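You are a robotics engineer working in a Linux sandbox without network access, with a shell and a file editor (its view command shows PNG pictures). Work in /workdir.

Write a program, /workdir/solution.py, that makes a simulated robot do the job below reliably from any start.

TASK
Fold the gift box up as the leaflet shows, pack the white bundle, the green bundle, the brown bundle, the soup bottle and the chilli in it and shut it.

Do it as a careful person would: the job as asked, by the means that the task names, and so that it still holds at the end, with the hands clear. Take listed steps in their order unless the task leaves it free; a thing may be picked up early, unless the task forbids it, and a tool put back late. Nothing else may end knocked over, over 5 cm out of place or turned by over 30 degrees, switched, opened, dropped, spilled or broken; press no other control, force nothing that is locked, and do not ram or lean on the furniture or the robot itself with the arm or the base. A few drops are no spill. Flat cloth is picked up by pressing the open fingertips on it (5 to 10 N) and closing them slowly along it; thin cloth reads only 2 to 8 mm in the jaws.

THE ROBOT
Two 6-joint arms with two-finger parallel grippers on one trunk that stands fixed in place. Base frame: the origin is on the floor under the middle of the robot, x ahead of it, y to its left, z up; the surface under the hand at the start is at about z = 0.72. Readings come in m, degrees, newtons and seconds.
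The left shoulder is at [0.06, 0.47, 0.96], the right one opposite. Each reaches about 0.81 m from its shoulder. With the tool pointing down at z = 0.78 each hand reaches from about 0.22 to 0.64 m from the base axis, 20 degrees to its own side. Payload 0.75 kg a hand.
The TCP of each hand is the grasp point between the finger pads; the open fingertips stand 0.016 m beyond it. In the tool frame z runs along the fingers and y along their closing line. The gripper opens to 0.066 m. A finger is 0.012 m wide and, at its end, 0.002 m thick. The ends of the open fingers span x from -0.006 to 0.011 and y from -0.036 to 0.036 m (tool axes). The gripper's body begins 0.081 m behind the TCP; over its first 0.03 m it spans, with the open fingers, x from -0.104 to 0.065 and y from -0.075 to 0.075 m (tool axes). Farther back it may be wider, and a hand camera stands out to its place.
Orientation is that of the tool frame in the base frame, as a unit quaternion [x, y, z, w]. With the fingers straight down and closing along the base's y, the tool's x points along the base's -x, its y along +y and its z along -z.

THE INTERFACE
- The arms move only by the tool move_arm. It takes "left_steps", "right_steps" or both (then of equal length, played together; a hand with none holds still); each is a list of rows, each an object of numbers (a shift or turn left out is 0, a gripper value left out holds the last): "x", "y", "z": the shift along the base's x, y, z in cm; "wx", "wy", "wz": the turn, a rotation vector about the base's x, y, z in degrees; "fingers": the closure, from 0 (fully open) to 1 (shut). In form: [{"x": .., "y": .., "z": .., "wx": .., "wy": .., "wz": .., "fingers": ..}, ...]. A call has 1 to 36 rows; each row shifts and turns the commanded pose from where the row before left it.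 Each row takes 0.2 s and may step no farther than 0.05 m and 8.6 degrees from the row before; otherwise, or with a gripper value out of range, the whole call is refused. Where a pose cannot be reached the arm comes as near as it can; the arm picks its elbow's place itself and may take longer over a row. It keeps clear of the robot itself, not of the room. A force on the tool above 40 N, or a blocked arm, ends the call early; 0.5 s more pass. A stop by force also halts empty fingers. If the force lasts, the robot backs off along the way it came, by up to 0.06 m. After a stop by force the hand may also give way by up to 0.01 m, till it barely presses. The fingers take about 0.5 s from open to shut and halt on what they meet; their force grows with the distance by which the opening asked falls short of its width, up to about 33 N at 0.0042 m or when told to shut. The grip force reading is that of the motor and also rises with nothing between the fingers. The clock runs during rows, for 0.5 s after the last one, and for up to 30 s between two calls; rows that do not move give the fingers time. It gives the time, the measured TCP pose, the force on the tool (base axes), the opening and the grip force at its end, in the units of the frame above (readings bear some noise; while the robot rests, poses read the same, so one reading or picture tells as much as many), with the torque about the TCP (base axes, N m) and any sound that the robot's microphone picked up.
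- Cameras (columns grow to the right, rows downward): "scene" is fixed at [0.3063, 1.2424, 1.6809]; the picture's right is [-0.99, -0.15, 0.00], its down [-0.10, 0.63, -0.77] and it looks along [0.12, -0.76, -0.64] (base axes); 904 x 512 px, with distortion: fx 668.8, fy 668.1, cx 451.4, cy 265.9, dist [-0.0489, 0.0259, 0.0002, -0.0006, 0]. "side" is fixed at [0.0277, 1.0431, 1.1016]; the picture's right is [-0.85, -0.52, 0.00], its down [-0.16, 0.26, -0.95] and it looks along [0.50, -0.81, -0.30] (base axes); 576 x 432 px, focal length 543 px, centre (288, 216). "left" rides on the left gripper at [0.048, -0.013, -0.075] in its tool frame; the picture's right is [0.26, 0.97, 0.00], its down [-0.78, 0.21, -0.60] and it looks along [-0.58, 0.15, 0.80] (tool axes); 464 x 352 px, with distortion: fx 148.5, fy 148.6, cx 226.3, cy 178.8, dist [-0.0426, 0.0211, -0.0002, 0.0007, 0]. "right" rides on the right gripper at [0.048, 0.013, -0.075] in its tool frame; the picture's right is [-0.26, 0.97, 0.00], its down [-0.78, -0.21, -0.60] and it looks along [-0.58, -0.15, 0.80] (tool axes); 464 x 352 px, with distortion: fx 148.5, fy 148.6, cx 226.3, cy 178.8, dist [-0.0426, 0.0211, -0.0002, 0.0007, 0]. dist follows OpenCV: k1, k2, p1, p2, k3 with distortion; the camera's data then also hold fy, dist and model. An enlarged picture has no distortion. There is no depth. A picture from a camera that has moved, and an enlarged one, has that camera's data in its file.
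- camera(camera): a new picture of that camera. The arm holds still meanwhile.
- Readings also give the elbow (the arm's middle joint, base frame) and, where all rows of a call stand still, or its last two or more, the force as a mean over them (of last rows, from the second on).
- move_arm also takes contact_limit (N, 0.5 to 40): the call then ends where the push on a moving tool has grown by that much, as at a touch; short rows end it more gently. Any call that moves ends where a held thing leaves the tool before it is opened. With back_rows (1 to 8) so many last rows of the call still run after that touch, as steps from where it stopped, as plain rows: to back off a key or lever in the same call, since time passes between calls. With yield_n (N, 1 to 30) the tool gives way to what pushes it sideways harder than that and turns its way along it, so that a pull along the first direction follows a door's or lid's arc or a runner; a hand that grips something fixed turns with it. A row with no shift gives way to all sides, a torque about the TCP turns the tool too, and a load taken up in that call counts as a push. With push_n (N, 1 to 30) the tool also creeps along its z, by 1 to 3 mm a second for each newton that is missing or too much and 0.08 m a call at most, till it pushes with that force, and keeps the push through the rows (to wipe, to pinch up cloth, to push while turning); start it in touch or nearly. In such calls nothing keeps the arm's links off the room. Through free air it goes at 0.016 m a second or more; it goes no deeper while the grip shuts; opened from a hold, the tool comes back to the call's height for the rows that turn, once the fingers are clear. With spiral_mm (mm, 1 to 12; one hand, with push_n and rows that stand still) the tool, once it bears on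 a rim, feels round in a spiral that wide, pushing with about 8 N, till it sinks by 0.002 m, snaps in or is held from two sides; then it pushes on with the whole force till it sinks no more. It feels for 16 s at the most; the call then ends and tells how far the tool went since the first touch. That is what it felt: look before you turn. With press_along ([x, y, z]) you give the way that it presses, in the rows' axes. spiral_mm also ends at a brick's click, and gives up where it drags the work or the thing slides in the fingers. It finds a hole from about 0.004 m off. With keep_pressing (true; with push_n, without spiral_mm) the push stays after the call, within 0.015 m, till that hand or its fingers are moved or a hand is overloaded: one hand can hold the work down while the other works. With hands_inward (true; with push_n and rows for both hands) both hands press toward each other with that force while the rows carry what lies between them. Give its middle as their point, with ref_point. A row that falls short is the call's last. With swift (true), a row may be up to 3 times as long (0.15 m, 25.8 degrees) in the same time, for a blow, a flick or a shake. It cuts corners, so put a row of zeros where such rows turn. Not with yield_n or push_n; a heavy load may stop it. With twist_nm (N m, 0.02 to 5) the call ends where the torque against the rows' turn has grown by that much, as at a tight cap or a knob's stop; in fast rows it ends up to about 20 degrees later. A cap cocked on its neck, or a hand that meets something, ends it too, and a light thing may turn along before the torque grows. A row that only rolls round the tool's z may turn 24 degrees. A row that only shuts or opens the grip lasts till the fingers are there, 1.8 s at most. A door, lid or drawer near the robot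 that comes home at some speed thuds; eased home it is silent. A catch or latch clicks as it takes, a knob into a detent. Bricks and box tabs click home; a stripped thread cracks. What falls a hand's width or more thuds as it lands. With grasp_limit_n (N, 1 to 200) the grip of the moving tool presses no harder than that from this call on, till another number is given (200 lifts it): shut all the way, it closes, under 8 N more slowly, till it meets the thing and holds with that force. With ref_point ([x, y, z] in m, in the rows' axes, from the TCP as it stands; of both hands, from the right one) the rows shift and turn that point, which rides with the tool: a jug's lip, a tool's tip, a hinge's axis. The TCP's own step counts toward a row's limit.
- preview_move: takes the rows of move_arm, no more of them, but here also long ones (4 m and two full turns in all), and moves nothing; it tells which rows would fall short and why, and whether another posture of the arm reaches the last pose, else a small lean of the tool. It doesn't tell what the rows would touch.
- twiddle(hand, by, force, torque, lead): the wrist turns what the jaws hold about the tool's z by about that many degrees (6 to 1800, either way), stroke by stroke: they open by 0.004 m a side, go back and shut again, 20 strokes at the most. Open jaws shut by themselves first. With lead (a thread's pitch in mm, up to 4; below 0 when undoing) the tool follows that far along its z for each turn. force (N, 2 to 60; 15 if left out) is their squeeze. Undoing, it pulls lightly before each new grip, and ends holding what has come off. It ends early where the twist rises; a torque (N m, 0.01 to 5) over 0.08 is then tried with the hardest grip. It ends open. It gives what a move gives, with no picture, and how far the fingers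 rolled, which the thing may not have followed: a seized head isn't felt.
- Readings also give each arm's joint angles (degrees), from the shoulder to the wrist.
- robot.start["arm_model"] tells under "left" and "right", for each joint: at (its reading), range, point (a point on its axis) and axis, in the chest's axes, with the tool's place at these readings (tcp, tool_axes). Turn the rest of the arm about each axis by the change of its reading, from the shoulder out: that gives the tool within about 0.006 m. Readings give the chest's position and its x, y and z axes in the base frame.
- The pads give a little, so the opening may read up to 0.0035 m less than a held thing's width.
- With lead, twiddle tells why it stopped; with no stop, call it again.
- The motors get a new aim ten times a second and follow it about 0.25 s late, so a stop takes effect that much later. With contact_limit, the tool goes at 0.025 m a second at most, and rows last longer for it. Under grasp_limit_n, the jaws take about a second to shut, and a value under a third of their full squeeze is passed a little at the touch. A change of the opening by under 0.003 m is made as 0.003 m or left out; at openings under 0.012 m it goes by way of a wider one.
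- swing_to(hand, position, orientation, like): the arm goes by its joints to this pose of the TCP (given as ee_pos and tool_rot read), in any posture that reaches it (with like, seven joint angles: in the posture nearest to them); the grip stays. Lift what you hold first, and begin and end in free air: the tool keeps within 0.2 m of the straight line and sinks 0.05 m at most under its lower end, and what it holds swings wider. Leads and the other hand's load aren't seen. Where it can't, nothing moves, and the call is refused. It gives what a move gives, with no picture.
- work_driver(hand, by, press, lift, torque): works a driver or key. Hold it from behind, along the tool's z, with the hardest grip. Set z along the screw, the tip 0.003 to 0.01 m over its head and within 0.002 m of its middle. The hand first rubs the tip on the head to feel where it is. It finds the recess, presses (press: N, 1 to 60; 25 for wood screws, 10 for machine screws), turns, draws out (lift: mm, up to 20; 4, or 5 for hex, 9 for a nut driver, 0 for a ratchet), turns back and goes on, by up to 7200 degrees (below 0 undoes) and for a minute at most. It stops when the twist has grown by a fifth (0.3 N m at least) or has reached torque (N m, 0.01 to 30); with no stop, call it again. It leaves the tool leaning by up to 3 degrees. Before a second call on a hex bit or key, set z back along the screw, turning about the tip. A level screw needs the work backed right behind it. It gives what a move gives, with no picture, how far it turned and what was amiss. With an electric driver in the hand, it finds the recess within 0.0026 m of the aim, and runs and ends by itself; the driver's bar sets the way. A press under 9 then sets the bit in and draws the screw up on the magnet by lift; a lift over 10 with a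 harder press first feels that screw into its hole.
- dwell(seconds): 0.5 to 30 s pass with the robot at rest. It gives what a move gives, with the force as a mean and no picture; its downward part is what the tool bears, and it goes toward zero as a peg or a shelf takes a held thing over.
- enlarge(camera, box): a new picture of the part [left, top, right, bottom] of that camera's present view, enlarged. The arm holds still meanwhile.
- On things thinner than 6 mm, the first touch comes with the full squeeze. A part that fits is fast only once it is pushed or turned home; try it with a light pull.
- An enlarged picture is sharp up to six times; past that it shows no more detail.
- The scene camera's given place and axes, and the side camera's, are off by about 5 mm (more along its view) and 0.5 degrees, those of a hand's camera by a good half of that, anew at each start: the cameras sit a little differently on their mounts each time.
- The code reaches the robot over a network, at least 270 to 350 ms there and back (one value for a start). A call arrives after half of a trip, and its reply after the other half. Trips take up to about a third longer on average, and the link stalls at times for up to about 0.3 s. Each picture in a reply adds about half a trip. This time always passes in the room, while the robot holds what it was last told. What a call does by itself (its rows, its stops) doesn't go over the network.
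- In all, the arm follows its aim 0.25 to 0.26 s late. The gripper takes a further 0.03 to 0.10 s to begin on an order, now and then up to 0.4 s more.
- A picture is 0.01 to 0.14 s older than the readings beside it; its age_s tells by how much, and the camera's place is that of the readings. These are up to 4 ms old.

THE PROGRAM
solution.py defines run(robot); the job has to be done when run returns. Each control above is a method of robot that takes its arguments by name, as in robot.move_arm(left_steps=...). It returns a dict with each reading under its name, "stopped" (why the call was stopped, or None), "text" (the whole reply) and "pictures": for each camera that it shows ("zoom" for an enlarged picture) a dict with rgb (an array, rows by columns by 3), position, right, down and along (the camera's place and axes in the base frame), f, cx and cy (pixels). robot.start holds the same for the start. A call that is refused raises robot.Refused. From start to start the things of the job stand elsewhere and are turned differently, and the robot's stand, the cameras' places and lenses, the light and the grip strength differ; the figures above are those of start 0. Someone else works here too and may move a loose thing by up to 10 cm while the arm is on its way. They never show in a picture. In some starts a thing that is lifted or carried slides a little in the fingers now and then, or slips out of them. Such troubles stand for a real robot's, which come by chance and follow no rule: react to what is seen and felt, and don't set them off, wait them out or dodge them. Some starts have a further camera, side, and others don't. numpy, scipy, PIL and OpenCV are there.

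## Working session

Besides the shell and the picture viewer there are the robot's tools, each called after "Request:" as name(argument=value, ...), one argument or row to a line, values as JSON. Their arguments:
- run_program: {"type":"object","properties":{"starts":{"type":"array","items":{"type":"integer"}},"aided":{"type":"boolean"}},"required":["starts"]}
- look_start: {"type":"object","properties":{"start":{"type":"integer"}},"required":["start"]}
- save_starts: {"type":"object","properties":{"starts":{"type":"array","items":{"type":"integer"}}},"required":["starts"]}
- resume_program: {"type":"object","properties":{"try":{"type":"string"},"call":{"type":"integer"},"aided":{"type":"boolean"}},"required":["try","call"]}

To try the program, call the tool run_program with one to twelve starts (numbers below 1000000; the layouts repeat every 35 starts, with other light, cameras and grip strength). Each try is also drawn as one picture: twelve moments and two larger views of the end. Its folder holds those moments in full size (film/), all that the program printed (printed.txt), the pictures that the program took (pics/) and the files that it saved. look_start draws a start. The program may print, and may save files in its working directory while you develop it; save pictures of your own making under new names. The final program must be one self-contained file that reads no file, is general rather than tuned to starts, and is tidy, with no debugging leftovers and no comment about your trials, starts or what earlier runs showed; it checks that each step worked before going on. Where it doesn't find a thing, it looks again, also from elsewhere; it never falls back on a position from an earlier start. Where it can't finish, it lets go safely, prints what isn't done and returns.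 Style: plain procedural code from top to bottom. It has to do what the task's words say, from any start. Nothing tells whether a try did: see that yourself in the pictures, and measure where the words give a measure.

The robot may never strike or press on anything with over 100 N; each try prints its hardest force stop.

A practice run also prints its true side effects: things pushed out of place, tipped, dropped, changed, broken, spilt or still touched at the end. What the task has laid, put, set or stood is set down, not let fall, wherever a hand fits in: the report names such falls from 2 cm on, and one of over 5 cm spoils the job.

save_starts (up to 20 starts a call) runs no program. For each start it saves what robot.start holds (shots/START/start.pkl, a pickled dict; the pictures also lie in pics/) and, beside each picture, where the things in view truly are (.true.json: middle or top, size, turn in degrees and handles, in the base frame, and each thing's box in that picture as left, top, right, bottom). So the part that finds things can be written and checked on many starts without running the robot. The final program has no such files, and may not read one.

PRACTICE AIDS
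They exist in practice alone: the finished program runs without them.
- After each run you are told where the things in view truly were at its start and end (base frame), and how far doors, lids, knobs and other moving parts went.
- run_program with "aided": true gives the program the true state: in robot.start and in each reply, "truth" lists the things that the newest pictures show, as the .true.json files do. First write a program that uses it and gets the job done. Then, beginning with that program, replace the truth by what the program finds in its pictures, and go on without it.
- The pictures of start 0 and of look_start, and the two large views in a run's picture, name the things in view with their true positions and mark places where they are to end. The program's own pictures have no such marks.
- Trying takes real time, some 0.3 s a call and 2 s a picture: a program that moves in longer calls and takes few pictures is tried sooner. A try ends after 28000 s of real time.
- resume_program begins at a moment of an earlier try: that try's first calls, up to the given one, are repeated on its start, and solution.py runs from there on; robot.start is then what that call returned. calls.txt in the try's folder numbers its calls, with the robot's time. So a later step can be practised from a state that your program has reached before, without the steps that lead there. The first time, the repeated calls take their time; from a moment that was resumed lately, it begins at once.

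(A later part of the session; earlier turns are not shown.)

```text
truly, at the start (base frame, m): gift box middle [0.391, 0.119, 0.721], turned 34.0 degrees; white bundle middle [0.344, -0.133, 0.73], turned -35.0 degrees; gift box inside top [0.39, 0.12, 0.723], turned 34.0 degrees; green bundle middle [0.52, -0.347, 0.73], turned 162.0 degrees; brown bundle middle [0.356, -0.35, 0.73], turned -126.0 degrees; soup bottle middle [0.595, -0.113, 0.732], turned -170.0 degrees; chilli middle [0.611, -0.191, 0.733], turned -2.0 degrees; gift box front wall middle [0.452, 0.029, 0.721], turned to -0.0 degrees (shut 90.0, open 0.0); gift box wall top middle [0.469, 0.005, 0.721], turned to -0.0 degrees (shut 90.0, open 0.0); gift box inner wall middle [0.486, -0.02, 0.721], turned to -0.0 degrees (shut 90.0, open 0.0); gift box left front ear middle [0.346, -0.042, 0.721], turned to -0.0 degrees (shut 90.0, open 0.0); gift box left side middle [0.285, 0.046, 0.721], turned to 0.0 degrees (shut 90.0, open 0.0); gift box right front ear middle [0.557, 0.102, 0.721], turned to -0.0 degrees (shut 90.0, open 0.0); gift box right side middle [0.497, 0.191, 0.721], turned to 0.0 degrees (shut 90.0, open 0.0); gift box back wall middle [0.33, 0.208, 0.721], turned to -0.0 degrees (shut 90.0, open 0.0); gift box left back ear middle [0.225, 0.135, 0.721], turned to 0.0 degrees (shut 90.0, open 0.0)
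truly, at the end (base frame, m): gift box middle [0.404, -0.066, 0.721], turned -2.0 degrees; white bundle middle [0.4, -0.114, 0.734], turned -1.0 degrees; gift box inside top [0.404, -0.064, 0.723], turned -2.0 degrees; green bundle middle [0.401, -0.082, 0.733], turned 178.0 degrees; brown bundle middle [0.402, -0.052, 0.734], turned -2.0 degrees; soup bottle middle [0.435, -0.017, 0.735], turned 179.0 degrees; chilli middle [0.354, -0.016, 0.736], turned 146.0 degrees; gift box wall top middle [0.401, -0.144, 0.775], turned to 85.5 degrees (shut 90.0, open 0.0); gift box front wall middle [0.401, -0.147, 0.748], turned to 89.5 degrees (shut 90.0, open 0.0); gift box left front ear middle [0.329, -0.142, 0.748], turned to 89.6 degrees (shut 90.0, open 0.0); gift box inner wall middle [0.402, -0.14, 0.749], turned to 93.7 degrees (shut 90.0, open 0.0); gift box lid flap middle [0.402, -0.137, 0.746], turned to 87.7 degrees (shut 90.0, open 0.0); gift box right front ear middle [0.474, -0.146, 0.748], turned to 89.6 degrees (shut 90.0, open 0.0); gift box lid middle [0.404, -0.061, 0.771], turned to 92.5 degrees (shut 90.0, open 0.0); gift box left lid wing middle [0.308, -0.06, 0.751], turned to 91.7 degrees (shut 90.0, open 0.0); gift box left side middle [0.302, -0.062, 0.748], turned to 89.5 degrees (shut 90.0, open 0.0)
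truly, parts that move: gift box front wall turns from 90 (shut) to 0 (open) degrees: -0 at the start, -0.1 to 90.5 on the way, 89.5 at the end; gift box wall top turns from 90 (shut) to 0 (open) degrees: -0 at the start, -0.2 to 97.8 on the way, 85.5 at the end; gift box inner wall turns from 90 (shut) to 0 (open) degrees: -0 at the start, -0.1 to 109 on the way, 93.7 at the end; gift box left front ear turns from 90 (shut) to 0 (open) degrees: -0 at the start, -62 to 155.4 on the way, 89.6 at the end; gift box left side turns from 90 (shut) to 0 (open) degrees: 0 at the start, 0 to 155.7 on the way, 89.5 at the end; gift box right front ear turns from 90 (shut) to 0 (open) degrees: -0 at the start, -77.3 to 153.4 on the way, 89.6 at the end; gift box right side turns from 90 (shut) to 0 (open) degrees: 0 at the start, 0 to 160.6 on the way, 89.5 at the end; gift box back wall turns from 90 (shut) to 0 (open) degrees: -0 at the start, -0.4 to 90.5 on the way, 90 at the end

start 38: the program ran to its end; ended at 1964 s after 833 calls; force stops 0; side effects: none; picture: runs/075_start38/film.png
truly, at the start (base frame, m): gift box middle [0.444, 0.152, 0.721], turned 18.0 degrees; white bundle middle [0.369, -0.107, 0.73], turned 6.0 degrees; gift box inside top [0.444, 0.153, 0.723], turned 18.0 degrees; green bundle middle [0.426, -0.221, 0.73], turned 30.0 degrees; brown bundle middle [0.512, -0.363, 0.73], turned 178.0 degrees; soup bottle middle [0.59, -0.063, 0.732], turned -156.0 degrees; chilli middle [0.703, -0.207, 0.733], turned 43.0 degrees; gift box left side middle [0.322, 0.113, 0.721], turned to 0.0 degrees (shut 90.0, open 0.0); gift box left front ear middle [0.354, 0.011, 0.721], turned to -0.0 degrees (shut 90.0, open 0.0);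 gift box left back ear middle [0.29, 0.216, 0.721], turned to 0.0 degrees (shut 90.0, open 0.0); gift box front wall middle [0.477, 0.049, 0.721], turned to -0.0 degrees (shut 90.0, open 0.0); gift box wall top middle [0.486, 0.02, 0.721], turned to -0.0 degrees (shut 90.0, open 0.0); gift box inner wall middle [0.495, -0.008, 0.721], turned to -0.0 degrees (shut 90.0, open 0.0); gift box back wall middle [0.411, 0.255, 0.721], turned to -0.0 degrees (shut 90.0, open 0.0); gift box left lid wing middle [0.267, 0.321, 0.721], turned to 0.0 degrees (shut 90.0, open 0.0); gift box right side middle [0.566, 0.19, 0.721], turned to 0.0 degrees (shut 90.0, open 0.0)
truly, at the end (base frame, m): gift box middle [0.399, -0.057, 0.721], turned 3.0 degrees; white bundle middle [0.401, -0.106, 0.734], turned -175.0 degrees; gift box inside top [0.399, -0.055, 0.723], turned 3.0 degrees; green bundle middle [0.399, -0.078, 0.733], turned -178.0 degrees; brown bundle middle [0.4, -0.046, 0.733], turned -178.0 degrees; soup bottle middle [0.424, -0.009, 0.735], turned 2.0 degrees; chilli middle [0.344, -0.008, 0.736], turned 13.0 degrees; gift box wall top middle [0.403, -0.135, 0.775], turned to 90.0 degrees (shut 90.0, open 0.0); gift box left front ear middle [0.33, -0.138, 0.748], turned to 89.6 degrees (shut 90.0, open 0.0); gift box front wall middle [0.403, -0.139, 0.748], turned to 89.5 degrees (shut 90.0, open 0.0); gift box inner wall middle [0.402, -0.131, 0.748], turned to 89.3 degrees (shut 90.0, open 0.0); gift box lid flap middle [0.402, -0.127, 0.749], turned to 86.3 degrees (shut 90.0, open 0.0); gift box right front ear middle [0.475, -0.132, 0.748], turned to 89.6 degrees (shut 90.0, open 0.0); gift box lid middle [0.399, -0.05, 0.773], turned to 93.4 degrees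 (shut 90.0, open 0.0); gift box left lid wing middle [0.303, -0.057, 0.752], turned to 93.9 degrees (shut 90.0, open 0.0); gift box left side middle [0.297, -0.061, 0.748], turned to 89.6 degrees (shut 90.0, open 0.0)
truly, parts that move: gift box left side turns from 90 (shut) to 0 (open) degrees: 0 at the start, 0 to 157.6 on the way, 89.6 at the end; gift box left front ear turns from 90 (shut) to 0 (open) degrees: -0 at the start, -68.1 to 154.6 on the way, 89.6 at the end; gift box left back ear turns from 90 (shut) to 0 (open) degrees: 0 at the start, -68 to 154.8 on the way, 89.5 at the end; gift box front wall turns from 90 (shut) to 0 (open) degrees: -0 at the start, -0.1 to 90.5 on the way, 89.5 at the end; gift box wall top turns from 90 (shut) to 0 (open) degrees: -0 at the start, -0.1 to 97.8 on the way, 90 at the end; gift box inner wall turns from 90 (shut) to 0 (open) degrees: -0 at the start, -0 to 109.8 on the way, 89.3 at the end; gift box back wall turns from 90 (shut) to 0 (open) degrees: -0 at the start, -1 to 90.5 on the way, 87.7 at the end; gift box left lid wing turns from 90 (shut) to 0 (open) degrees: 0 at the start, 0 to 172 on the way, 93.9 at the end

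start 41: the program ran to its end; ended at 2216 s after 980 calls; force stops 0; side effects: none; picture: runs/075_start41/film.png
truly, at the start (base frame, m): gift box middle [0.362, 0.225, 0.721], turned 11.0 degrees; white bundle middle [0.358, -0.005, 0.73], turned -174.0 degrees; gift box inside top [0.362, 0.227, 0.723], turned 11.0 degrees; green bundle middle [0.661, -0.142, 0.73], turned -67.0 degrees; brown bundle middle [0.318, -0.183, 0.73], turned 136.0 degrees; soup bottle middle [0.479, -0.271, 0.732], turned -27.0 degrees; chilli middle [0.432, -0.08, 0.733], turned 82.0 degrees; gift box front wall middle [0.382, 0.119, 0.721], turned to -0.0 degrees (shut 90.0, open 0.0); gift box wall top middle [0.387, 0.089, 0.721], turned to -0.0 degrees (shut 90.0, open 0.0); gift box right side middle [0.488, 0.248, 0.721], turned to 0.0 degrees (shut 90.0, open 0.0); gift box left side middle [0.236, 0.202, 0.721], turned to 0.0 degrees (shut 90.0, open 0.0); gift box inner wall middle [0.393, 0.06, 0.721], turned to -0.0 degrees (shut 90.0, open 0.0); gift box back wall middle [0.342, 0.331, 0.721], turned to -0.0 degrees (shut 90.0, open 0.0); gift box right front ear middle [0.507, 0.143, 0.721], turned to -0.0 degrees (shut 90.0, open 0.0); gift box left front ear middle [0.256, 0.096, 0.721], turned to -0.0 degrees (shut 90.0, open 0.0); gift box right back ear middle [0.468, 0.354, 0.721], turned to 0.0 degrees (shut 90.0, open 0.0)
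truly, at the end (base frame, m): gift box middle [0.393, -0.072, 0.721], turned -3.0 degrees; white bundle middle [0.39, -0.118, 0.733], turned -3.0 degrees; gift box inside top [0.393, -0.07, 0.723], turned -3.0 degrees; green bundle middle [0.388, -0.093, 0.733], turned -3.0 degrees; brown bundle middle [0.392, -0.061, 0.733], turned 175.0 degrees; soup bottle middle [0.422, -0.026, 0.735], turned -3.0 degrees; chilli middle [0.344, -0.019, 0.736], turned 139.0 degrees; gift box wall top middle [0.388, -0.15, 0.775], turned to 80.8 degrees (shut 90.0, open 0.0); gift box front wall middle [0.388, -0.154, 0.748], turned to 89.5 degrees (shut 90.0, open 0.0); gift box inner wall middle [0.389, -0.146, 0.75], turned to 98.3 degrees (shut 90.0, open 0.0); gift box lid flap middle [0.389, -0.142, 0.752], turned to 87.2 degrees (shut 90.0, open 0.0); gift box left front ear middle [0.316, -0.146, 0.748], turned to 89.6 degrees (shut 90.0, open 0.0); gift box right front ear middle [0.461, -0.155, 0.748], turned to 89.6 degrees (shut 90.0, open 0.0); gift box lid middle [0.394, -0.065, 0.774], turned to 92.6 degrees (shut 90.0, open 0.0); gift box left lid wing middle [0.296, -0.062, 0.754], turned to 89.6 degrees (shut 90.0, open 0.0); gift box left side middle [0.292, -0.066, 0.748], turned to 89.5 degrees (shut 90.0, open 0.0)
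truly, parts that move: gift box front wall turns from 90 (shut) to 0 (open) degrees: -0 at the start, -0.1 to 90.5 on the way, 89.5 at the end; gift box wall top turns from 90 (shut) to 0 (open) degrees: -0 at the start, -0.1 to 97.7 on the way, 80.8 at the end; gift box right side turns from 90 (shut) to 0 (open) degrees: 0 at the start, 0 to 160.6 on the way, 89.4 at the end; gift box left side turns from 90 (shut) to 0 (open) degrees: 0 at the start, 0 to 155.3 on the way, 89.5 at the end; gift box inner wall turns from 90 (shut) to 0 (open) degrees: -0 at the start, -0 to 109.4 on the way, 98.3 at the end; gift box back wall turns from 90 (shut) to 0 (open) degrees: -0 at the start, -0.5 to 90.5 on the way, 87.6 at the end; gift box right front ear turns from 90 (shut) to 0 (open) degrees: -0 at the start, -77.4 to 156.9 on the way, 89.6 at the end; gift box left front ear turns from 90 (shut) to 0 (open) degrees: -0 at the start, -60.7 to 155.7 on the way, 89.6 at the end

start 42: the program ran to its end; ended at 1880 s after 798 calls; force stops 0; side effects: none; picture: runs/075_start42/film.png
truly, at the start (base frame, m): gift box middle [0.378, 0.171, 0.721], turned -6.0 degrees; white bundle middle [0.377, -0.069, 0.73], turned -6.0 degrees; gift box inside top [0.378, 0.173, 0.723], turned -6.0 degrees; green bundle middle [0.509, -0.294, 0.73], turned 177.0 degrees; brown bundle middle [0.586, -0.085, 0.73], turned -17.0 degrees; soup bottle middle [0.607, -0.234, 0.732], turned 180.0 degrees; chilli middle [0.43, -0.197, 0.733], turned -16.0 degrees; gift box front wall middle [0.366, 0.064, 0.721], turned to -0.0 degrees (shut 90.0, open 0.0); gift box inner wall middle [0.36, 0.005, 0.721], turned to -0.0 degrees (shut 90.0, open 0.0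); gift box wall top middle [0.363, 0.034, 0.721], turned to -0.0 degrees (shut 90.0, open 0.0); gift box left front ear middle [0.239, 0.078, 0.721], turned to -0.0 degrees (shut 90.0, open 0.0); gift box left side middle [0.25, 0.185, 0.721], turned to -0.0 degrees (shut 90.0, open 0.0); gift box right front ear middle [0.494, 0.051, 0.721], turned to -0.0 degrees (shut 90.0, open 0.0); gift box right side middle [0.505, 0.158, 0.721], turned to 0.0 degrees (shut 90.0, open 0.0); gift box back wall middle [0.389, 0.279, 0.721], turned to -0.0 degrees (shut 90.0, open 0.0); gift box left back ear middle [0.262, 0.292, 0.721], turned to 0.0 degrees (shut 90.0, open 0.0)
truly, at the end (base frame, m): gift box middle [0.408, -0.056, 0.721], turned 1.0 degrees; white bundle middle [0.409, -0.1, 0.733], turned 2.0 degrees; gift box inside top [0.408, -0.054, 0.723], turned 1.0 degrees; green bundle middle [0.407, -0.071, 0.733], turned -179.0 degrees; brown bundle middle [0.405, -0.044, 0.733], turned 1.0 degrees; soup bottle middle [0.433, -0.007, 0.735], turned 2.0 degrees; chilli middle [0.356, -0.007, 0.736], turned -101.0 degrees; gift box wall top middle [0.409, -0.134, 0.774], turned to 91.7 degrees (shut 90.0, open 0.0); gift box left front ear middle [0.337, -0.136, 0.748], turned to 89.6 degrees (shut 90.0, open 0.0); gift box front wall middle [0.409, -0.137, 0.748], turned to 89.5 degrees (shut 90.0, open 0.0); gift box inner wall middle [0.409, -0.13, 0.748], turned to 87.5 degrees (shut 90.0, open 0.0); gift box lid flap middle [0.409, -0.127, 0.746], turned to 87.4 degrees (shut 90.0, open 0.0); gift box right front ear middle [0.482, -0.133, 0.748], turned to 89.6 degrees (shut 90.0, open 0.0); gift box lid middle [0.408, -0.05, 0.771], turned to 92.7 degrees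 (shut 90.0, open 0.0); gift box left lid wing middle [0.312, -0.055, 0.751], turned to 93.3 degrees (shut 90.0, open 0.0); gift box left side middle [0.306, -0.058, 0.748], turned to 89.5 degrees (shut 90.0, open 0.0)
truly, parts that move: gift box front wall turns from 90 (shut) to 0 (open) degrees: -0 at the start, -0.1 to 90.5 on the way, 89.5 at the end; gift box inner wall turns from 90 (shut) to 0 (open) degrees: -0 at the start, -0 to 110 on the way, 87.5 at the end; gift box wall top turns from 90 (shut) to 0 (open) degrees: -0 at the start, -0.2 to 97.7 on the way, 91.7 at the end; gift box left front ear turns from 90 (shut) to 0 (open) degrees: -0 at the start, -70.7 to 156.2 on the way, 89.6 at the end; gift box left side turns from 90 (shut) to 0 (open) degrees: -0 at the start, -0 to 158.5 on the way, 89.5 at the end; gift box right front ear turns from 90 (shut) to 0 (open) degrees: -0 at the start, -77.1 to 154.7 on the way, 89.6 at the end; gift box right side turns from 90 (shut) to 0 (open) degrees: 0 at the start, 0 to 160.5 on the way, 89.5 at the end; gift box back wall turns from 90 (shut) to 0 (open) degrees: -0 at the start, -1.1 to 90.5 on the way, 89.7 at the end

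start 43: the program ran to its end; ended at 1831 s after 787 calls; force stops 0; side effects: none; picture: runs/075_start43/film.png
truly, at the start (base frame, m): gift box middle [0.403, 0.135, 0.721], turned -14.0 degrees; white bundle middle [0.651, -0.158, 0.73], turned 1.0 degrees; gift box inside top [0.403, 0.137, 0.723], turned -14.0 degrees; green bundle middle [0.363, -0.097, 0.73], turned 5.0 degrees; brown bundle middle [0.292, -0.243, 0.73], turned -85.0 degrees; soup bottle middle [0.568, -0.072, 0.732], turned 10.0 degrees; chilli middle [0.394, -0.284, 0.733], turned -145.0 degrees; gift box left side middle [0.278, 0.166, 0.721], turned to 0.0 degrees (shut 90.0, open 0.0); gift box left front ear middle [0.252, 0.062, 0.721], turned to -0.0 degrees (shut 90.0, open 0.0); gift box front wall middle [0.376, 0.03, 0.721], turned to -0.0 degrees (shut 90.0, open 0.0); gift box wall top middle [0.369, 0.001, 0.721], turned to -0.0 degrees (shut 90.0, open 0.0); gift box inner wall middle [0.362, -0.027, 0.721], turned to -0.0 degrees (shut 90.0, open 0.0); gift box left back ear middle [0.305, 0.27, 0.721], turned to 0.0 degrees (shut 90.0, open 0.0); gift box back wall middle [0.429, 0.24, 0.721], turned to -0.0 degrees (shut 90.0, open 0.0); gift box right side middle [0.527, 0.104, 0.721], turned to 0.0 degrees (shut 90.0, open 0.0); gift box right front ear middle [0.501, 0.0, 0.721], turned to -0.0 degrees (shut 90.0, open 0.0)
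truly, at the end (base frame, m): gift box middle [0.405, -0.059, 0.721], turned 0.0 degrees; white bundle middle [0.407, -0.106, 0.733], turned -179.0 degrees; gift box inside top [0.405, -0.057, 0.723], turned 0.0 degrees; green bundle middle [0.405, -0.078, 0.733], turned -180.0 degrees; brown bundle middle [0.405, -0.047, 0.733], turned -1.0 degrees; soup bottle middle [0.434, -0.012, 0.735], turned 0.0 degrees; chilli middle [0.354, -0.007, 0.736], turned -85.0 degrees; gift box wall top middle [0.404, -0.138, 0.775], turned to 88.4 degrees (shut 90.0, open 0.0); gift box front wall middle [0.404, -0.141, 0.748], turned to 89.5 degrees (shut 90.0, open 0.0); gift box left front ear middle [0.332, -0.137, 0.748], turned to 89.6 degrees (shut 90.0, open 0.0); gift box inner wall middle [0.404, -0.134, 0.749], turned to 90.8 degrees (shut 90.0, open 0.0); gift box lid flap middle [0.405, -0.129, 0.752], turned to 87.2 degrees (shut 90.0, open 0.0); gift box right front ear middle [0.477, -0.138, 0.748], turned to 89.6 degrees (shut 90.0, open 0.0); gift box lid middle [0.405, -0.052, 0.774], turned to 92.6 degrees (shut 90.0, open 0.0); gift box left lid wing middle [0.309, -0.054, 0.754], turned to 93.1 degrees (shut 90.0, open 0.0); gift box left side middle [0.303, -0.058, 0.748], turned to 89.6 degrees (shut 90.0, open 0.0)
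truly, parts that move: gift box left side turns from 90 (shut) to 0 (open) degrees: 0 at the start, 0 to 158 on the way, 89.6 at the end; gift box left front ear turns from 90 (shut) to 0 (open) degrees: -0 at the start, -69.1 to 156.8 on the way, 89.6 at the end; gift box front wall turns from 90 (shut) to 0 (open) degrees: -0 at the start, -0.1 to 90.5 on the way, 89.5 at the end; gift box wall top turns from 90 (shut) to 0 (open) degrees: -0 at the start, -0.1 to 97.8 on the way, 88.4 at the end; gift box inner wall turns from 90 (shut) to 0 (open) degrees: -0 at the start, -0 to 109.6 on the way, 90.8 at the end; gift box left back ear turns from 90 (shut) to 0 (open) degrees: 0 at the start, -69 to 157.8 on the way, 89.5 at the end; gift box back wall turns from 90 (shut) to 0 (open) degrees: -0 at the start, -0.7 to 90.5 on the way, 87.6 at the end; gift box right side turns from 90 (shut) to 0 (open) degrees: 0 at the start, 0 to 160.6 on the way, 89.6 at the end

start 46: the program ran to its end; ended at 1955 s after 815 calls; force stops 0; side effects: none; picture: runs/075_start46/film.png
truly, at the start (base frame, m): gift box middle [0.418, 0.134, 0.721], turned -30.0 degrees; white bundle middle [0.46, -0.124, 0.73], turned -3.0 degrees; gift box inside top [0.419, 0.136, 0.723], turned -30.0 degrees; green bundle middle [0.512, -0.406, 0.73], turned 12.0 degrees; brown bundle middle [0.364, -0.271, 0.73], turned -141.0 degrees; soup bottle middle [0.599, -0.291, 0.732], turned -38.0 degrees; chilli middle [0.546, -0.189, 0.733], turned -116.0 degrees; gift box front wall middle [0.364, 0.04, 0.721], turned to -0.0 degrees (shut 90.0, open 0.0); gift box wall top middle [0.349, 0.014, 0.721], turned to -0.0 degrees (shut 90.0, open 0.0); gift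 box inner wall middle [0.335, -0.011, 0.721], turned to -0.0 degrees (shut 90.0, open 0.0); gift box left front ear middle [0.253, 0.104, 0.721], turned to -0.0 degrees (shut 90.0, open 0.0); gift box right front ear middle [0.476, -0.022, 0.721], turned to -0.0 degrees (shut 90.0, open 0.0); gift box left side middle [0.306, 0.198, 0.721], turned to 0.0 degrees (shut 90.0, open 0.0); gift box right side middle [0.529, 0.071, 0.721], turned to 0.0 degrees (shut 90.0, open 0.0); gift box back wall middle [0.471, 0.229, 0.721], turned to -0.0 degrees (shut 90.0, open 0.0); gift box left back ear middle [0.36, 0.291, 0.721], turned to 0.0 degrees (shut 90.0, open 0.0)
truly, at the end (base frame, m): gift box middle [0.399, -0.071, 0.721], turned -2.0 degrees; white bundle middle [0.4, -0.115, 0.733], turned -1.0 degrees; gift box inside top [0.399, -0.07, 0.723], turned -2.0 degrees; green bundle middle [0.397, -0.09, 0.733], turned -2.0 degrees; brown bundle middle [0.4, -0.059, 0.733], turned -2.0 degrees; soup bottle middle [0.428, -0.023, 0.735], turned -1.0 degrees; chilli middle [0.347, -0.016, 0.736], turned -57.0 degrees; gift box wall top middle [0.397, -0.15, 0.775], turned to 82.0 degrees (shut 90.0, open 0.0); gift box front wall middle [0.397, -0.153, 0.748], turned to 89.5 degrees (shut 90.0, open 0.0); gift box left front ear middle [0.324, -0.147, 0.748], turned to 89.6 degrees (shut 90.0, open 0.0); gift box inner wall middle [0.397, -0.146, 0.749], turned to 97.2 degrees (shut 90.0, open 0.0); gift box lid flap middle [0.397, -0.141, 0.753], turned to 87.5 degrees (shut 90.0, open 0.0); gift box right front ear middle [0.469, -0.152, 0.748], turned to 89.6 degrees (shut 90.0, open 0.0); gift box lid middle [0.399, -0.064, 0.775], turned to 92.2 degrees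 (shut 90.0, open 0.0); gift box left lid wing middle [0.303, -0.065, 0.754], turned to 92.3 degrees (shut 90.0, open 0.0); gift box left side middle [0.297, -0.068, 0.748], turned to 89.6 degrees (shut 90.0, open 0.0)
truly, parts that move: gift box front wall turns from 90 (shut) to 0 (open) degrees: -0 at the start, -0.1 to 90.5 on the way, 89.5 at the end; gift box wall top turns from 90 (shut) to 0 (open) degrees: -0 at the start, -0.1 to 97.9 on the way, 82 at the end; gift box inner wall turns from 90 (shut) to 0 (open) degrees: -0 at the start, -0 to 109.4 on the way, 97.2 at the end; gift box left front ear turns from 90 (shut) to 0 (open) degrees: -0 at the start, -70.6 to 155.5 on the way, 89.6 at the end; gift box right front ear turns from 90 (shut) to 0 (open) degrees: -0 at the start, -77.1 to 155.2 on the way, 89.6 at the end; gift box left side turns from 90 (shut) to 0 (open) degrees: 0 at the start, 0 to 158.4 on the way, 89.6 at the end; gift box right side turns from 90 (shut) to 0 (open) degrees: 0 at the start, 0 to 160.5 on the way, 89.6 at the end; gift box back wall turns from 90 (shut) to 0 (open) degrees: -0 at the start, -0.6 to 90.5 on the way, 87.6 at the end

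start 47: the program ran to its end; ended at 1794 s after 755 calls; force stops 0; side effects: none; picture: runs/075_start47/film.png
truly, at the start (base frame, m): gift box middle [0.347, 0.157, 0.721], turned 0.0 degrees; white bundle middle [0.444, -0.057, 0.73], turned -170.0 degrees; gift box inside top [0.347, 0.159, 0.723], turned 0.0 degrees; green bundle middle [0.339, -0.143, 0.73], turned -20.0 degrees; brown bundle middle [0.516, -0.283, 0.73], turned 161.0 degrees; soup bottle middle [0.634, -0.091, 0.732], turned 38.0 degrees; chilli middle [0.518, -0.149, 0.733], turned -58.0 degrees; gift box right side middle [0.475, 0.157, 0.721], turned to 0.0 degrees (shut 90.0, open 0.0); gift box back wall middle [0.347, 0.265, 0.721], turned to -0.0 degrees (shut 90.0, open 0.0); gift box front wall middle [0.346, 0.049, 0.721], turned to -0.0 degrees (shut 90.0, open 0.0); gift box right back ear middle [0.475, 0.264, 0.721], turned to 0.0 degrees (shut 90.0, open 0.0); gift box right front ear middle [0.474, 0.049, 0.721], turned to -0.0 degrees (shut 90.0, open 0.0); gift box wall top middle [0.346, 0.019, 0.721], turned to -0.0 degrees (shut 90.0, open 0.0); gift box left side middle [0.219, 0.158, 0.721], turned to 0.0 degrees (shut 90.0, open 0.0); gift box inner wall middle [0.346, -0.01, 0.721], turned to -0.0 degrees (shut 90.0, open 0.0); gift box left back ear middle [0.219, 0.265, 0.721], turned to 0.0 degrees (shut 90.0, open 0.0)
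truly, at the end (base frame, m): gift box middle [0.4, -0.068, 0.721], turned -4.0 degrees; white bundle middle [0.397, -0.119, 0.733], turned -5.0 degrees; gift box inside top [0.4, -0.066, 0.723], turned -4.0 degrees; green bundle middle [0.401, -0.086, 0.733], turned -4.0 degrees; brown bundle middle [0.399, -0.055, 0.733], turned 175.0 degrees; soup bottle middle [0.433, -0.021, 0.735], turned 176.0 degrees; chilli middle [0.349, -0.012, 0.736], turned 0.0 degrees; gift box wall top middle [0.394, -0.146, 0.775], turned to 86.0 degrees (shut 90.0, open 0.0); gift box front wall middle [0.394, -0.149, 0.748], turned to 89.5 degrees (shut 90.0, open 0.0); gift box inner wall middle [0.395, -0.142, 0.749], turned to 93.2 degrees (shut 90.0, open 0.0); gift box left front ear middle [0.322, -0.141, 0.748], turned to 89.6 degrees (shut 90.0, open 0.0); gift box lid flap middle [0.395, -0.138, 0.748], turned to 86.1 degrees (shut 90.0, open 0.0); gift box right front ear middle [0.467, -0.151, 0.748], turned to 89.6 degrees (shut 90.0, open 0.0); gift box lid middle [0.4, -0.061, 0.773], turned to 93.7 degrees (shut 90.0, open 0.0); gift box left lid wing middle [0.304, -0.057, 0.752], turned to 91.8 degrees (shut 90.0, open 0.0); gift box left side middle [0.298, -0.061, 0.748], turned to 89.6 degrees (shut 90.0, open 0.0)
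truly, parts that move: gift box right side turns from 90 (shut) to 0 (open) degrees: 0 at the start, 0 to 160.7 on the way, 89.6 at the end; gift box back wall turns from 90 (shut) to 0 (open) degrees: -0 at the start, -0.3 to 90.5 on the way, 87.7 at the end; gift box front wall turns from 90 (shut) to 0 (open) degrees: -0 at the start, -0.1 to 90.5 on the way, 89.5 at the end; gift box right back ear turns from 90 (shut) to 0 (open) degrees: 0 at the start, -77.5 to 153.3 on the way, 89.5 at the end; gift box right front ear turns from 90 (shut) to 0 (open) degrees: -0 at the start, -77.6 to 154 on the way, 89.6 at the end; gift box wall top turns from 90 (shut) to 0 (open) degrees: -0 at the start, -0.3 to 97.6 on the way, 86 at the end; gift box left side turns from 90 (shut) to 0 (open) degrees: 0 at the start, 0 to 152.7 on the way, 89.6 at the end; gift box inner wall turns from 90 (shut) to 0 (open) degrees: -0 at the start, -0 to 109.4 on the way, 93.2 at the end

start 48: the program ran to its end; ended at 1962 s after 840 calls; force stops 0; side effects: none; picture: runs/075_start48/film.png
truly, at the start (base frame, m): gift box middle [0.381, 0.266, 0.721], turned 14.0 degrees; white bundle middle [0.307, -0.016, 0.73], turned 3.0 degrees; gift box inside top [0.381, 0.268, 0.723], turned 14.0 degrees; green bundle middle [0.351, -0.13, 0.73], turned 13.0 degrees; brown bundle middle [0.518, -0.241, 0.73], turned 20.0 degrees; soup bottle middle [0.581, -0.023, 0.732], turned -36.0 degrees; chilli middle [0.517, -0.121, 0.733], turned -148.0 degrees; gift box front wall middle [0.407, 0.161, 0.721], turned to -0.0 degrees (shut 90.0, open 0.0); gift box wall top middle [0.414, 0.132, 0.721], turned to -0.0 degrees (shut 90.0, open 0.0); gift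 box inner wall middle [0.421, 0.103, 0.721], turned to -0.0 degrees (shut 90.0, open 0.0); gift box left front ear middle [0.282, 0.132, 0.721], turned to -0.0 degrees (shut 90.0, open 0.0); gift box left side middle [0.257, 0.236, 0.721], turned to 0.0 degrees (shut 90.0, open 0.0); gift box right front ear middle [0.531, 0.192, 0.721], turned to -0.0 degrees (shut 90.0, open 0.0); gift box right side middle [0.506, 0.296, 0.721], turned to 0.0 degrees (shut 90.0, open 0.0); gift box back wall middle [0.356, 0.371, 0.721], turned to -0.0 degrees (shut 90.0, open 0.0); gift box left back ear middle [0.232, 0.341, 0.721], turned to 0.0 degrees (shut 90.0, open 0.0)
truly, at the end (base frame, m): gift box middle [0.408, -0.061, 0.721], turned -1.0 degrees; white bundle middle [0.41, -0.107, 0.733], turned 180.0 degrees; gift box inside top [0.408, -0.059, 0.723], turned -1.0 degrees; green bundle middle [0.407, -0.077, 0.733], turned 179.0 degrees; brown bundle middle [0.407, -0.05, 0.733], turned 177.0 degrees; soup bottle middle [0.436, -0.014, 0.735], turned -1.0 degrees; chilli middle [0.359, -0.007, 0.736], turned -122.0 degrees; gift box wall top middle [0.407, -0.139, 0.775], turned to 89.6 degrees (shut 90.0, open 0.0); gift box front wall middle [0.407, -0.143, 0.748], turned to 89.5 degrees (shut 90.0, open 0.0); gift box left front ear middle [0.334, -0.138, 0.748], turned to 89.6 degrees (shut 90.0, open 0.0); gift box lid flap middle [0.407, -0.131, 0.755], turned to 88.0 degrees (shut 90.0, open 0.0); gift box inner wall middle [0.407, -0.135, 0.748], turned to 89.6 degrees (shut 90.0, open 0.0); gift box right front ear middle [0.479, -0.14, 0.748], turned to 89.6 degrees (shut 90.0, open 0.0); gift box lid middle [0.408, -0.054, 0.776], turned to 91.6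 degrees (shut 90.0, open 0.0); gift box left lid wing middle [0.312, -0.056, 0.755], turned to 91.9 degrees (shut 90.0, open 0.0); gift box left side middle [0.306, -0.059, 0.748], turned to 89.5 degrees (shut 90.0, open 0.0)
truly, parts that move: gift box front wall turns from 90 (shut) to 0 (open) degrees: -0 at the start, -0.1 to 90.5 on the way, 89.5 at the end; gift box wall top turns from 90 (shut) to 0 (open) degrees: -0 at the start, -0 to 97.8 on the way, 89.6 at the end; gift box inner wall turns from 90 (shut) to 0 (open) degrees: -0 at the start, -0 to 109.7 on the way, 89.6 at the end; gift box left front ear turns from 90 (shut) to 0 (open) degrees: -0 at the start, -65 to 156.2 on the way, 89.6 at the end; gift box left side turns from 90 (shut) to 0 (open) degrees: 0 at the start, 0 to 156.7 on the way, 89.5 at the end; gift box right front ear turns from 90 (shut) to 0 (open) degrees: -0 at the start, -77.3 to 154.8 on the way, 89.6 at the end; gift box right side turns from 90 (shut) to 0 (open) degrees: 0 at the start, 0 to 160.6 on the way, 89.4 at the end; gift box back wall turns from 90 (shut) to 0 (open) degrees: -0 at the start, -1.1 to 90.5 on the way, 87.5 at the end

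start 49: the program ran to its end; ended at 1832 s after 793 calls; force stops 0; side effects: none; picture: runs/075_start49/film.png
truly, at the start (base frame, m): gift box middle [0.36, 0.316, 0.721], turned 21.0 degrees; white bundle middle [0.363, 0.026, 0.73], turned -13.0 degrees; gift box inside top [0.359, 0.317, 0.723], turned 21.0 degrees; green bundle middle [0.319, -0.107, 0.73], turned -16.0 degrees; brown bundle middle [0.432, -0.242, 0.73], turned 18.0 degrees; soup bottle middle [0.512, -0.068, 0.732], turned 67.0 degrees; chilli middle [0.581, -0.08, 0.733], turned -174.0 degrees; gift box right front ear middle [0.518, 0.261, 0.721], turned to -0.0 degrees (shut 90.0, open 0.0); gift box front wall middle [0.399, 0.215, 0.721], turned to -0.0 degrees (shut 90.0, open 0.0); gift box right side middle [0.48, 0.362, 0.721], turned to 0.0 degrees (shut 90.0, open 0.0); gift box wall top middle [0.41, 0.187, 0.721], turned to -0.0 degrees (shut 90.0, open 0.0); gift box inner wall middle [0.42, 0.159, 0.721], turned to -0.0 degrees (shut 90.0, open 0.0); leaflet middle [0.7, 0.318, 0.853], turned -89.0 degrees; gift box right back ear middle [0.441, 0.462, 0.721], turned to 0.0 degrees (shut 90.0, open 0.0); gift box back wall middle [0.321, 0.417, 0.721], turned to -0.0 degrees (shut 90.0, open 0.0); gift box left front ear middle [0.279, 0.17, 0.721], turned to -0.0 degrees (shut 90.0, open 0.0)
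truly, at the end (base frame, m): gift box middle [0.398, -0.069, 0.721], turned 0.0 degrees; white bundle middle [0.4, -0.114, 0.733], turned 2.0 degrees; gift box inside top [0.398, -0.067, 0.723], turned 0.0 degrees; green bundle middle [0.398, -0.087, 0.733], turned 0.0 degrees; brown bundle middle [0.394, -0.056, 0.733], turned 180.0 degrees; soup bottle middle [0.428, -0.019, 0.735], turned -180.0 degrees; chilli middle [0.344, -0.016, 0.736], turned -55.0 degrees; gift box wall top middle [0.398, -0.147, 0.775], turned to 83.1 degrees (shut 90.0, open 0.0); gift box front wall middle [0.398, -0.151, 0.748], turned to 89.5 degrees (shut 90.0, open 0.0); gift box left front ear middle [0.326, -0.147, 0.748], turned to 89.6 degrees (shut 90.0, open 0.0); gift box inner wall middle [0.398, -0.143, 0.749], turned to 96.0 degrees (shut 90.0, open 0.0); gift box lid flap middle [0.398, -0.139, 0.752], turned to 87.3 degrees (shut 90.0, open 0.0); gift box right front ear middle [0.47, -0.147, 0.748], turned to 89.6 degrees (shut 90.0, open 0.0); gift box lid middle [0.398, -0.062, 0.774], turned to 92.5 degrees (shut 90.0, open 0.0); gift box left side middle [0.296, -0.069, 0.748], turned to 89.5 degrees (shut 90.0, open 0.0); gift box right lid wing middle [0.494, -0.065, 0.754], turned to 93.1 degrees (shut 90.0, open 0.0)
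truly, parts that move: gift box right front ear turns from 90 (shut) to 0 (open) degrees: -0 at the start, -77.3 to 154.6 on the way, 89.6 at the end; gift box front wall turns from 90 (shut) to 0 (open) degrees: -0 at the start, -0.1 to 90.5 on the way, 89.5 at the end; gift box right side turns from 90 (shut) to 0 (open) degrees: 0 at the start, 0 to 160.6 on the way, 89.5 at the end; gift box wall top turns from 90 (shut) to 0 (open) degrees: -0 at the start, -0.3 to 97.3 on the way, 83.1 at the end; gift box inner wall turns from 90 (shut) to 0 (open) degrees: -0 at the start, -0 to 109.3 on the way, 96 at the end; gift box right back ear turns from 90 (shut) to 0 (open) degrees: 0 at the start, -77.2 to 154 on the way, 89.5 at the end; gift box back wall turns from 90 (shut) to 0 (open) degrees: -0 at the start, -0.7 to 90.5 on the way, 87.6 at the end; gift box left front ear turns from 90 (shut) to 0 (open) degrees: -0 at the start, -64.7 to 155.5 on the way, 89.6 at the end
```

```bash
cd /workdir && W=260 dev/sum 075
```

```text
# 075_start15
593 ! ['heard: click, click']
DONE 857 t2054 {'x': 395, 'y': -66, 'yaw': -1, 'Fr': 90, 'To': 81, 'In': 98, 'Li': 94, 'Fl': 86, 'FFE': 90, 'NS': 90, 'NFE': 90, 'NW': 91, 'Ba': 88}
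# 075_start17
574 ! ['heard: click, click']
DONE 860 t1974 {'x': 399, 'y': -68, 'yaw': 4, 'Fr': 90, 'To': 80, 'In': 100, 'Li': 91, 'Fl': 89, 'FFE': 90, 'NS': 89, 'NFE': 90, 'NW': 92, 'Ba': 90}
# 075_start3
524 ! ['heard: click, click']
DONE 784 t1865 {'x': 395, 'y': -53, 'yaw': 2, 'Fr': 90, 'To': 86, 'In': 94, 'Li': 93, 'Fl': 87, 'FFE': 90, 'NS': 90, 'NFE': 90, 'NW': 93, 'Ba': 88}
# 075_start36
538 ! ['heard: click, click']
DONE 829 t1976 {'x': 404, 'y': -66, 'yaw': -2, 'Fr': 90, 'To': 86, 'In': 94, 'Li': 92, 'Fl': 88, 'FFE': 90, 'NS': 90, 'NFE': 90, 'NW': 92, 'Ba': 89}
# 075_start38
565 ! ['heard: click, click']
DONE 833 t1964 {'x': 399, 'y': -57, 'yaw': 3, 'Fr': 90, 'To': 90, 'In': 89, 'Li': 93, 'Fl': 86, 'FFE': 90, 'NS': 90, 'NFE': 90, 'NW': 94, 'Ba': 87}
# 075_start41
682 ! ['heard: click, click']
DONE 980 t2216 {'x': 393, 'y': -72, 'yaw': -3, 'Fr': 90, 'To': 81, 'In': 98, 'Li': 93, 'Fl': 87, 'FFE': 90, 'NS': 90, 'NFE': 90, 'NW': 90, 'Ba': 87}
# 075_start42
537 ! ['heard: click, click']
DONE 798 t1880 {'x': 408, 'y': -56, 'yaw': 1, 'Fr': 90, 'To': 92, 'In': 88, 'Li': 93, 'Fl': 87, 'FFE': 90, 'NS': 90, 'NFE': 90, 'NW': 93, 'Ba': 89}
# 075_start43
528 ! ['heard: click, click']
DONE 787 t1831 {'x': 405, 'y': -59, 'yaw': 0, 'Fr': 90, 'To': 88, 'In': 91, 'Li': 93, 'Fl': 87, 'FFE': 90, 'NS': 90, 'NFE': 90, 'NW': 93, 'Ba': 87}
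# 075_start46
553 ! ['heard: click, click']
DONE 815 t1955 {'x': 399, 'y': -71, 'yaw': -2, 'Fr': 90, 'To': 82, 'In': 97, 'Li': 92, 'Fl': 88, 'FFE': 90, 'NS': 90, 'NFE': 90, 'NW': 92, 'Ba': 87}
# 075_start47
493 ! ['heard: click, click']
DONE 755 t1794 {'x': 400, 'y': -68, 'yaw': -4, 'Fr': 90, 'To': 86, 'In': 93, 'Li': 94, 'Fl': 86, 'FFE': 90, 'NS': 90, 'NFE': 90, 'NW': 92, 'Ba': 87}
# 075_start48
576 ! ['heard: click, click']
DONE 840 t1962 {'x': 408, 'y': -61, 'yaw': -1, 'Fr': 90, 'To': 90, 'In': 90, 'Li': 92, 'Fl': 88, 'FFE': 90, 'NS': 90, 'NFE': 90, 'NW': 92, 'Ba': 87}
# 075_start49
512 ! ['heard: click, click']
DONE 793 t1832 {'x': 398, 'y': -69, 'yaw': 0, 'Fr': 90, 'To': 83, 'In': 96, 'Li': 92, 'Fl': 87, 'FFE': 90, 'NS': 90, 'NFE': 90, 'NW': 92, 'Ba': 87}
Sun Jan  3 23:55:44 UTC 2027
```

```bash
cd /workdir && sed -n '/== fold_front_wall/,/== raise_wings/p' runs/075_start17/out.txt | cut -c1-150; for d in runs/075_*; do echo -n "$(basename $d): "; grep -c "roll_inne:26" $d/out.txt; done | tr '\n' ' '
```

```text
== fold_front_wall 506 t1176
509 pry:16 see r 54/0.98 [-1.2 -0.8  0.2] 
512 pry:19 R(-1 -168 4.4) e(-1 0 3) f(1 1 -6) w66.0 [372,-29,0,t0]
513 pry:20 R(-1 -168 4.7) e(0 -1 1) f(1 1 -23) w65.4 
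514 pry:21 R(-1 -170 4.3) e(0 -2 1) f(1 1 -23) w52.8 [372,-32,0,t0]
515 pry:29 R(0 -164 20.6) e(1 1 0) f(-1 -1 -18) w50.3 To6 In33
519 hold:2 see l 172/0.99 [ 0.8 -0.4  0.2] 
521 hold:4 L(1 24 5.4) e(1 -1 2) f(0 0 -1) w40.1 [374,-29,0,t0] In12 NBE83
522 hold:5 L(1 24 5.2) e(0 0 1) f(2 -3 -23) w40.0 
525 lift_fron:3 see r 129/1.00 [-1.2 -0.7  0.3] 
529 lift_fron:7 R(59 -81 91.1) e(-1 4 0) f(0 0 1) w0.2 Fr77 To8 In33 FS86 FFE88 NS87
530 roll_inne:13 R(60 -64 41.2) e(0 2 -1) f(1 0 -4) w49.4 Fr90 To18 In91 FFE90
531 roll_inne:16 R(62 -62 18.6) e(2 1 -1) f(2 2 -6) w41.6 Fr89 To16 In121
532 roll_inne:19 R(62 -62 17.2) e(2 1 -1) f(2 2 -7) w41.6 To15
533 roll_inne:19 R(63 -62 14.8) e(3 1 -1) f(1 1 -5) w41.8 Fr88 To13 In120 FFE89
534 roll_inne:19 R(63 -62 13.8) e(3 1 0) f(1 1 -6) w41.8 
535 roll_inne:19 R(62 -62 12.1) e(2 1 0) f(2 2 -8) w41.6 
536 roll_inne:20 R(62 -64 4.9) e(2 4 2) f(1 1 -8) w36.1 Fr89 In127 FS87 FFE90
537 roll_inne:22 R(59 -68 4.6) e(-1 11 1) f(1 -1 -2) w35.6 [373,-31,-1,t0] In128
538 roll_inne:23 R(59 -68 4.6) e(-1 11 1) f(1 -1 -2) w34.9 Fr90 To11 In131 FS88 NS88
539 roll_inne:26 R(58 -68 4.6) e(-2 11 0) f(1 -1 1) w34.8 Fr89
541 roll_inne:26 R(57 -74 4.2) e(-3 5 -1) f(1 0 2) w28.3 [372,-34,-1,t1] Fr90 To19 In135 FS89 NS89
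543 roll_inne:26 R(58 -74 4.5) e(-2 5 0) f(2 1 2) w27.8 [372,-34,0,t0] To18 In136
545 roll_inne:26 R(58 -74 4.0) e(-2 5 -1) f(2 1 2) w27.6 [372,-34,0,t1] In137 FS90 NS90
547 roll_inne:26 R(59 -74 4.6) e(-1 5 0) f(2 1 -2) w27.6 [373,-34,0,t0] To16 In138
549 roll_inne:26 R(58 -74 4.1) e(-2 5 -1) f(2 1 -1) w27.5 [373,-34,0,t1] In139
551 roll_inne:26 R(59 -74 4.6) e(-1 5 0) f(1 0 1) w27.5 [373,-34,0,t0] To15 In138
553 roll_inne:26 R(59 -75 4.0) e(-1 4 -1) f(1 0 3) w26.9 [373,-34,0,t1] To17
555 roll_inne:26 R(60 -76 5.0) e(0 3 0) f(2 1 2) w23.4 [373,-34,0,t0] To26 In134
557 roll_inne:26 R(61 -82 4.7) e(1 -3 0) f(2 2 3) w9.7 [374,-34,0,t0] Fr91 To55 In124
559 roll_inne:28 R(62 -82 5.1) e(2 -3 0) f(2 2 -3) w8.6 [375,-33,0,t0] Fr90 To59 In121 FS91 NS91
563 hold_wall:4 see l 242/1.00 [ 0.7 -1.4 -0. ] 
565 hold_wall:6 L(-67 -79 60.1) e(1 0 6) f(0 -1 -8) w0.0 [373,-29,1,t0] To60 In120 NFE90
566 hold_wall:8 L(-67 -79 60.2) e(0 0 1) f(0 1 -10) w0.0 
567 lock_fron:6 R(59 -77 5.3) e(1 2 0) f(2 1 -3) w9.0 In119
568 lock_fron:7 L(-67 -78 60.4) e(0 0 1) f(0 -1 -21) w0.0 
569 lock_fron:8 R(59 -76 4.9) e(1 3 0) f(1 1 -2) w13.0 To69 In108
570 lock_fron:11 L(-67 -78 59.3) e(0 0 1) f(-1 2 -5) w0.0 To68
571 lock_fron:12 R(59 -75 5.3) e(1 4 0) f(2 1 -4) w8.3 [372,-27,2,t0] To69 In111
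572 lock_fron:6 R(59 -75 5.3) e(1 4 0) f(2 1 -4) w9.2 
573 lock_fron:7 L(-66 -77 59.6) e(0 1 1) f(1 -1 -25) w0.0 To71 In109
574 ! ['heard: click, click']
574 lock_fron:8 R(60 -74 5.2) e(2 5 0) f(1 1 -3) w13.3 To80 In99
576 lock_fron:14 R(60 -74 5.3) e(2 5 0) f(1 1 -3) w30.2 [372,-26,2,t0]
== raise_wings_and_flap 577 t1333
075_start15: 1 075_start17: 10 075_start3: 1 075_start36: 1 075_start38: 0 075_start41: 1 075_start42: 0 075_start43: 0 075_start46: 1 075_start47: 1 075_start48: 1 075_start49: 1 
```

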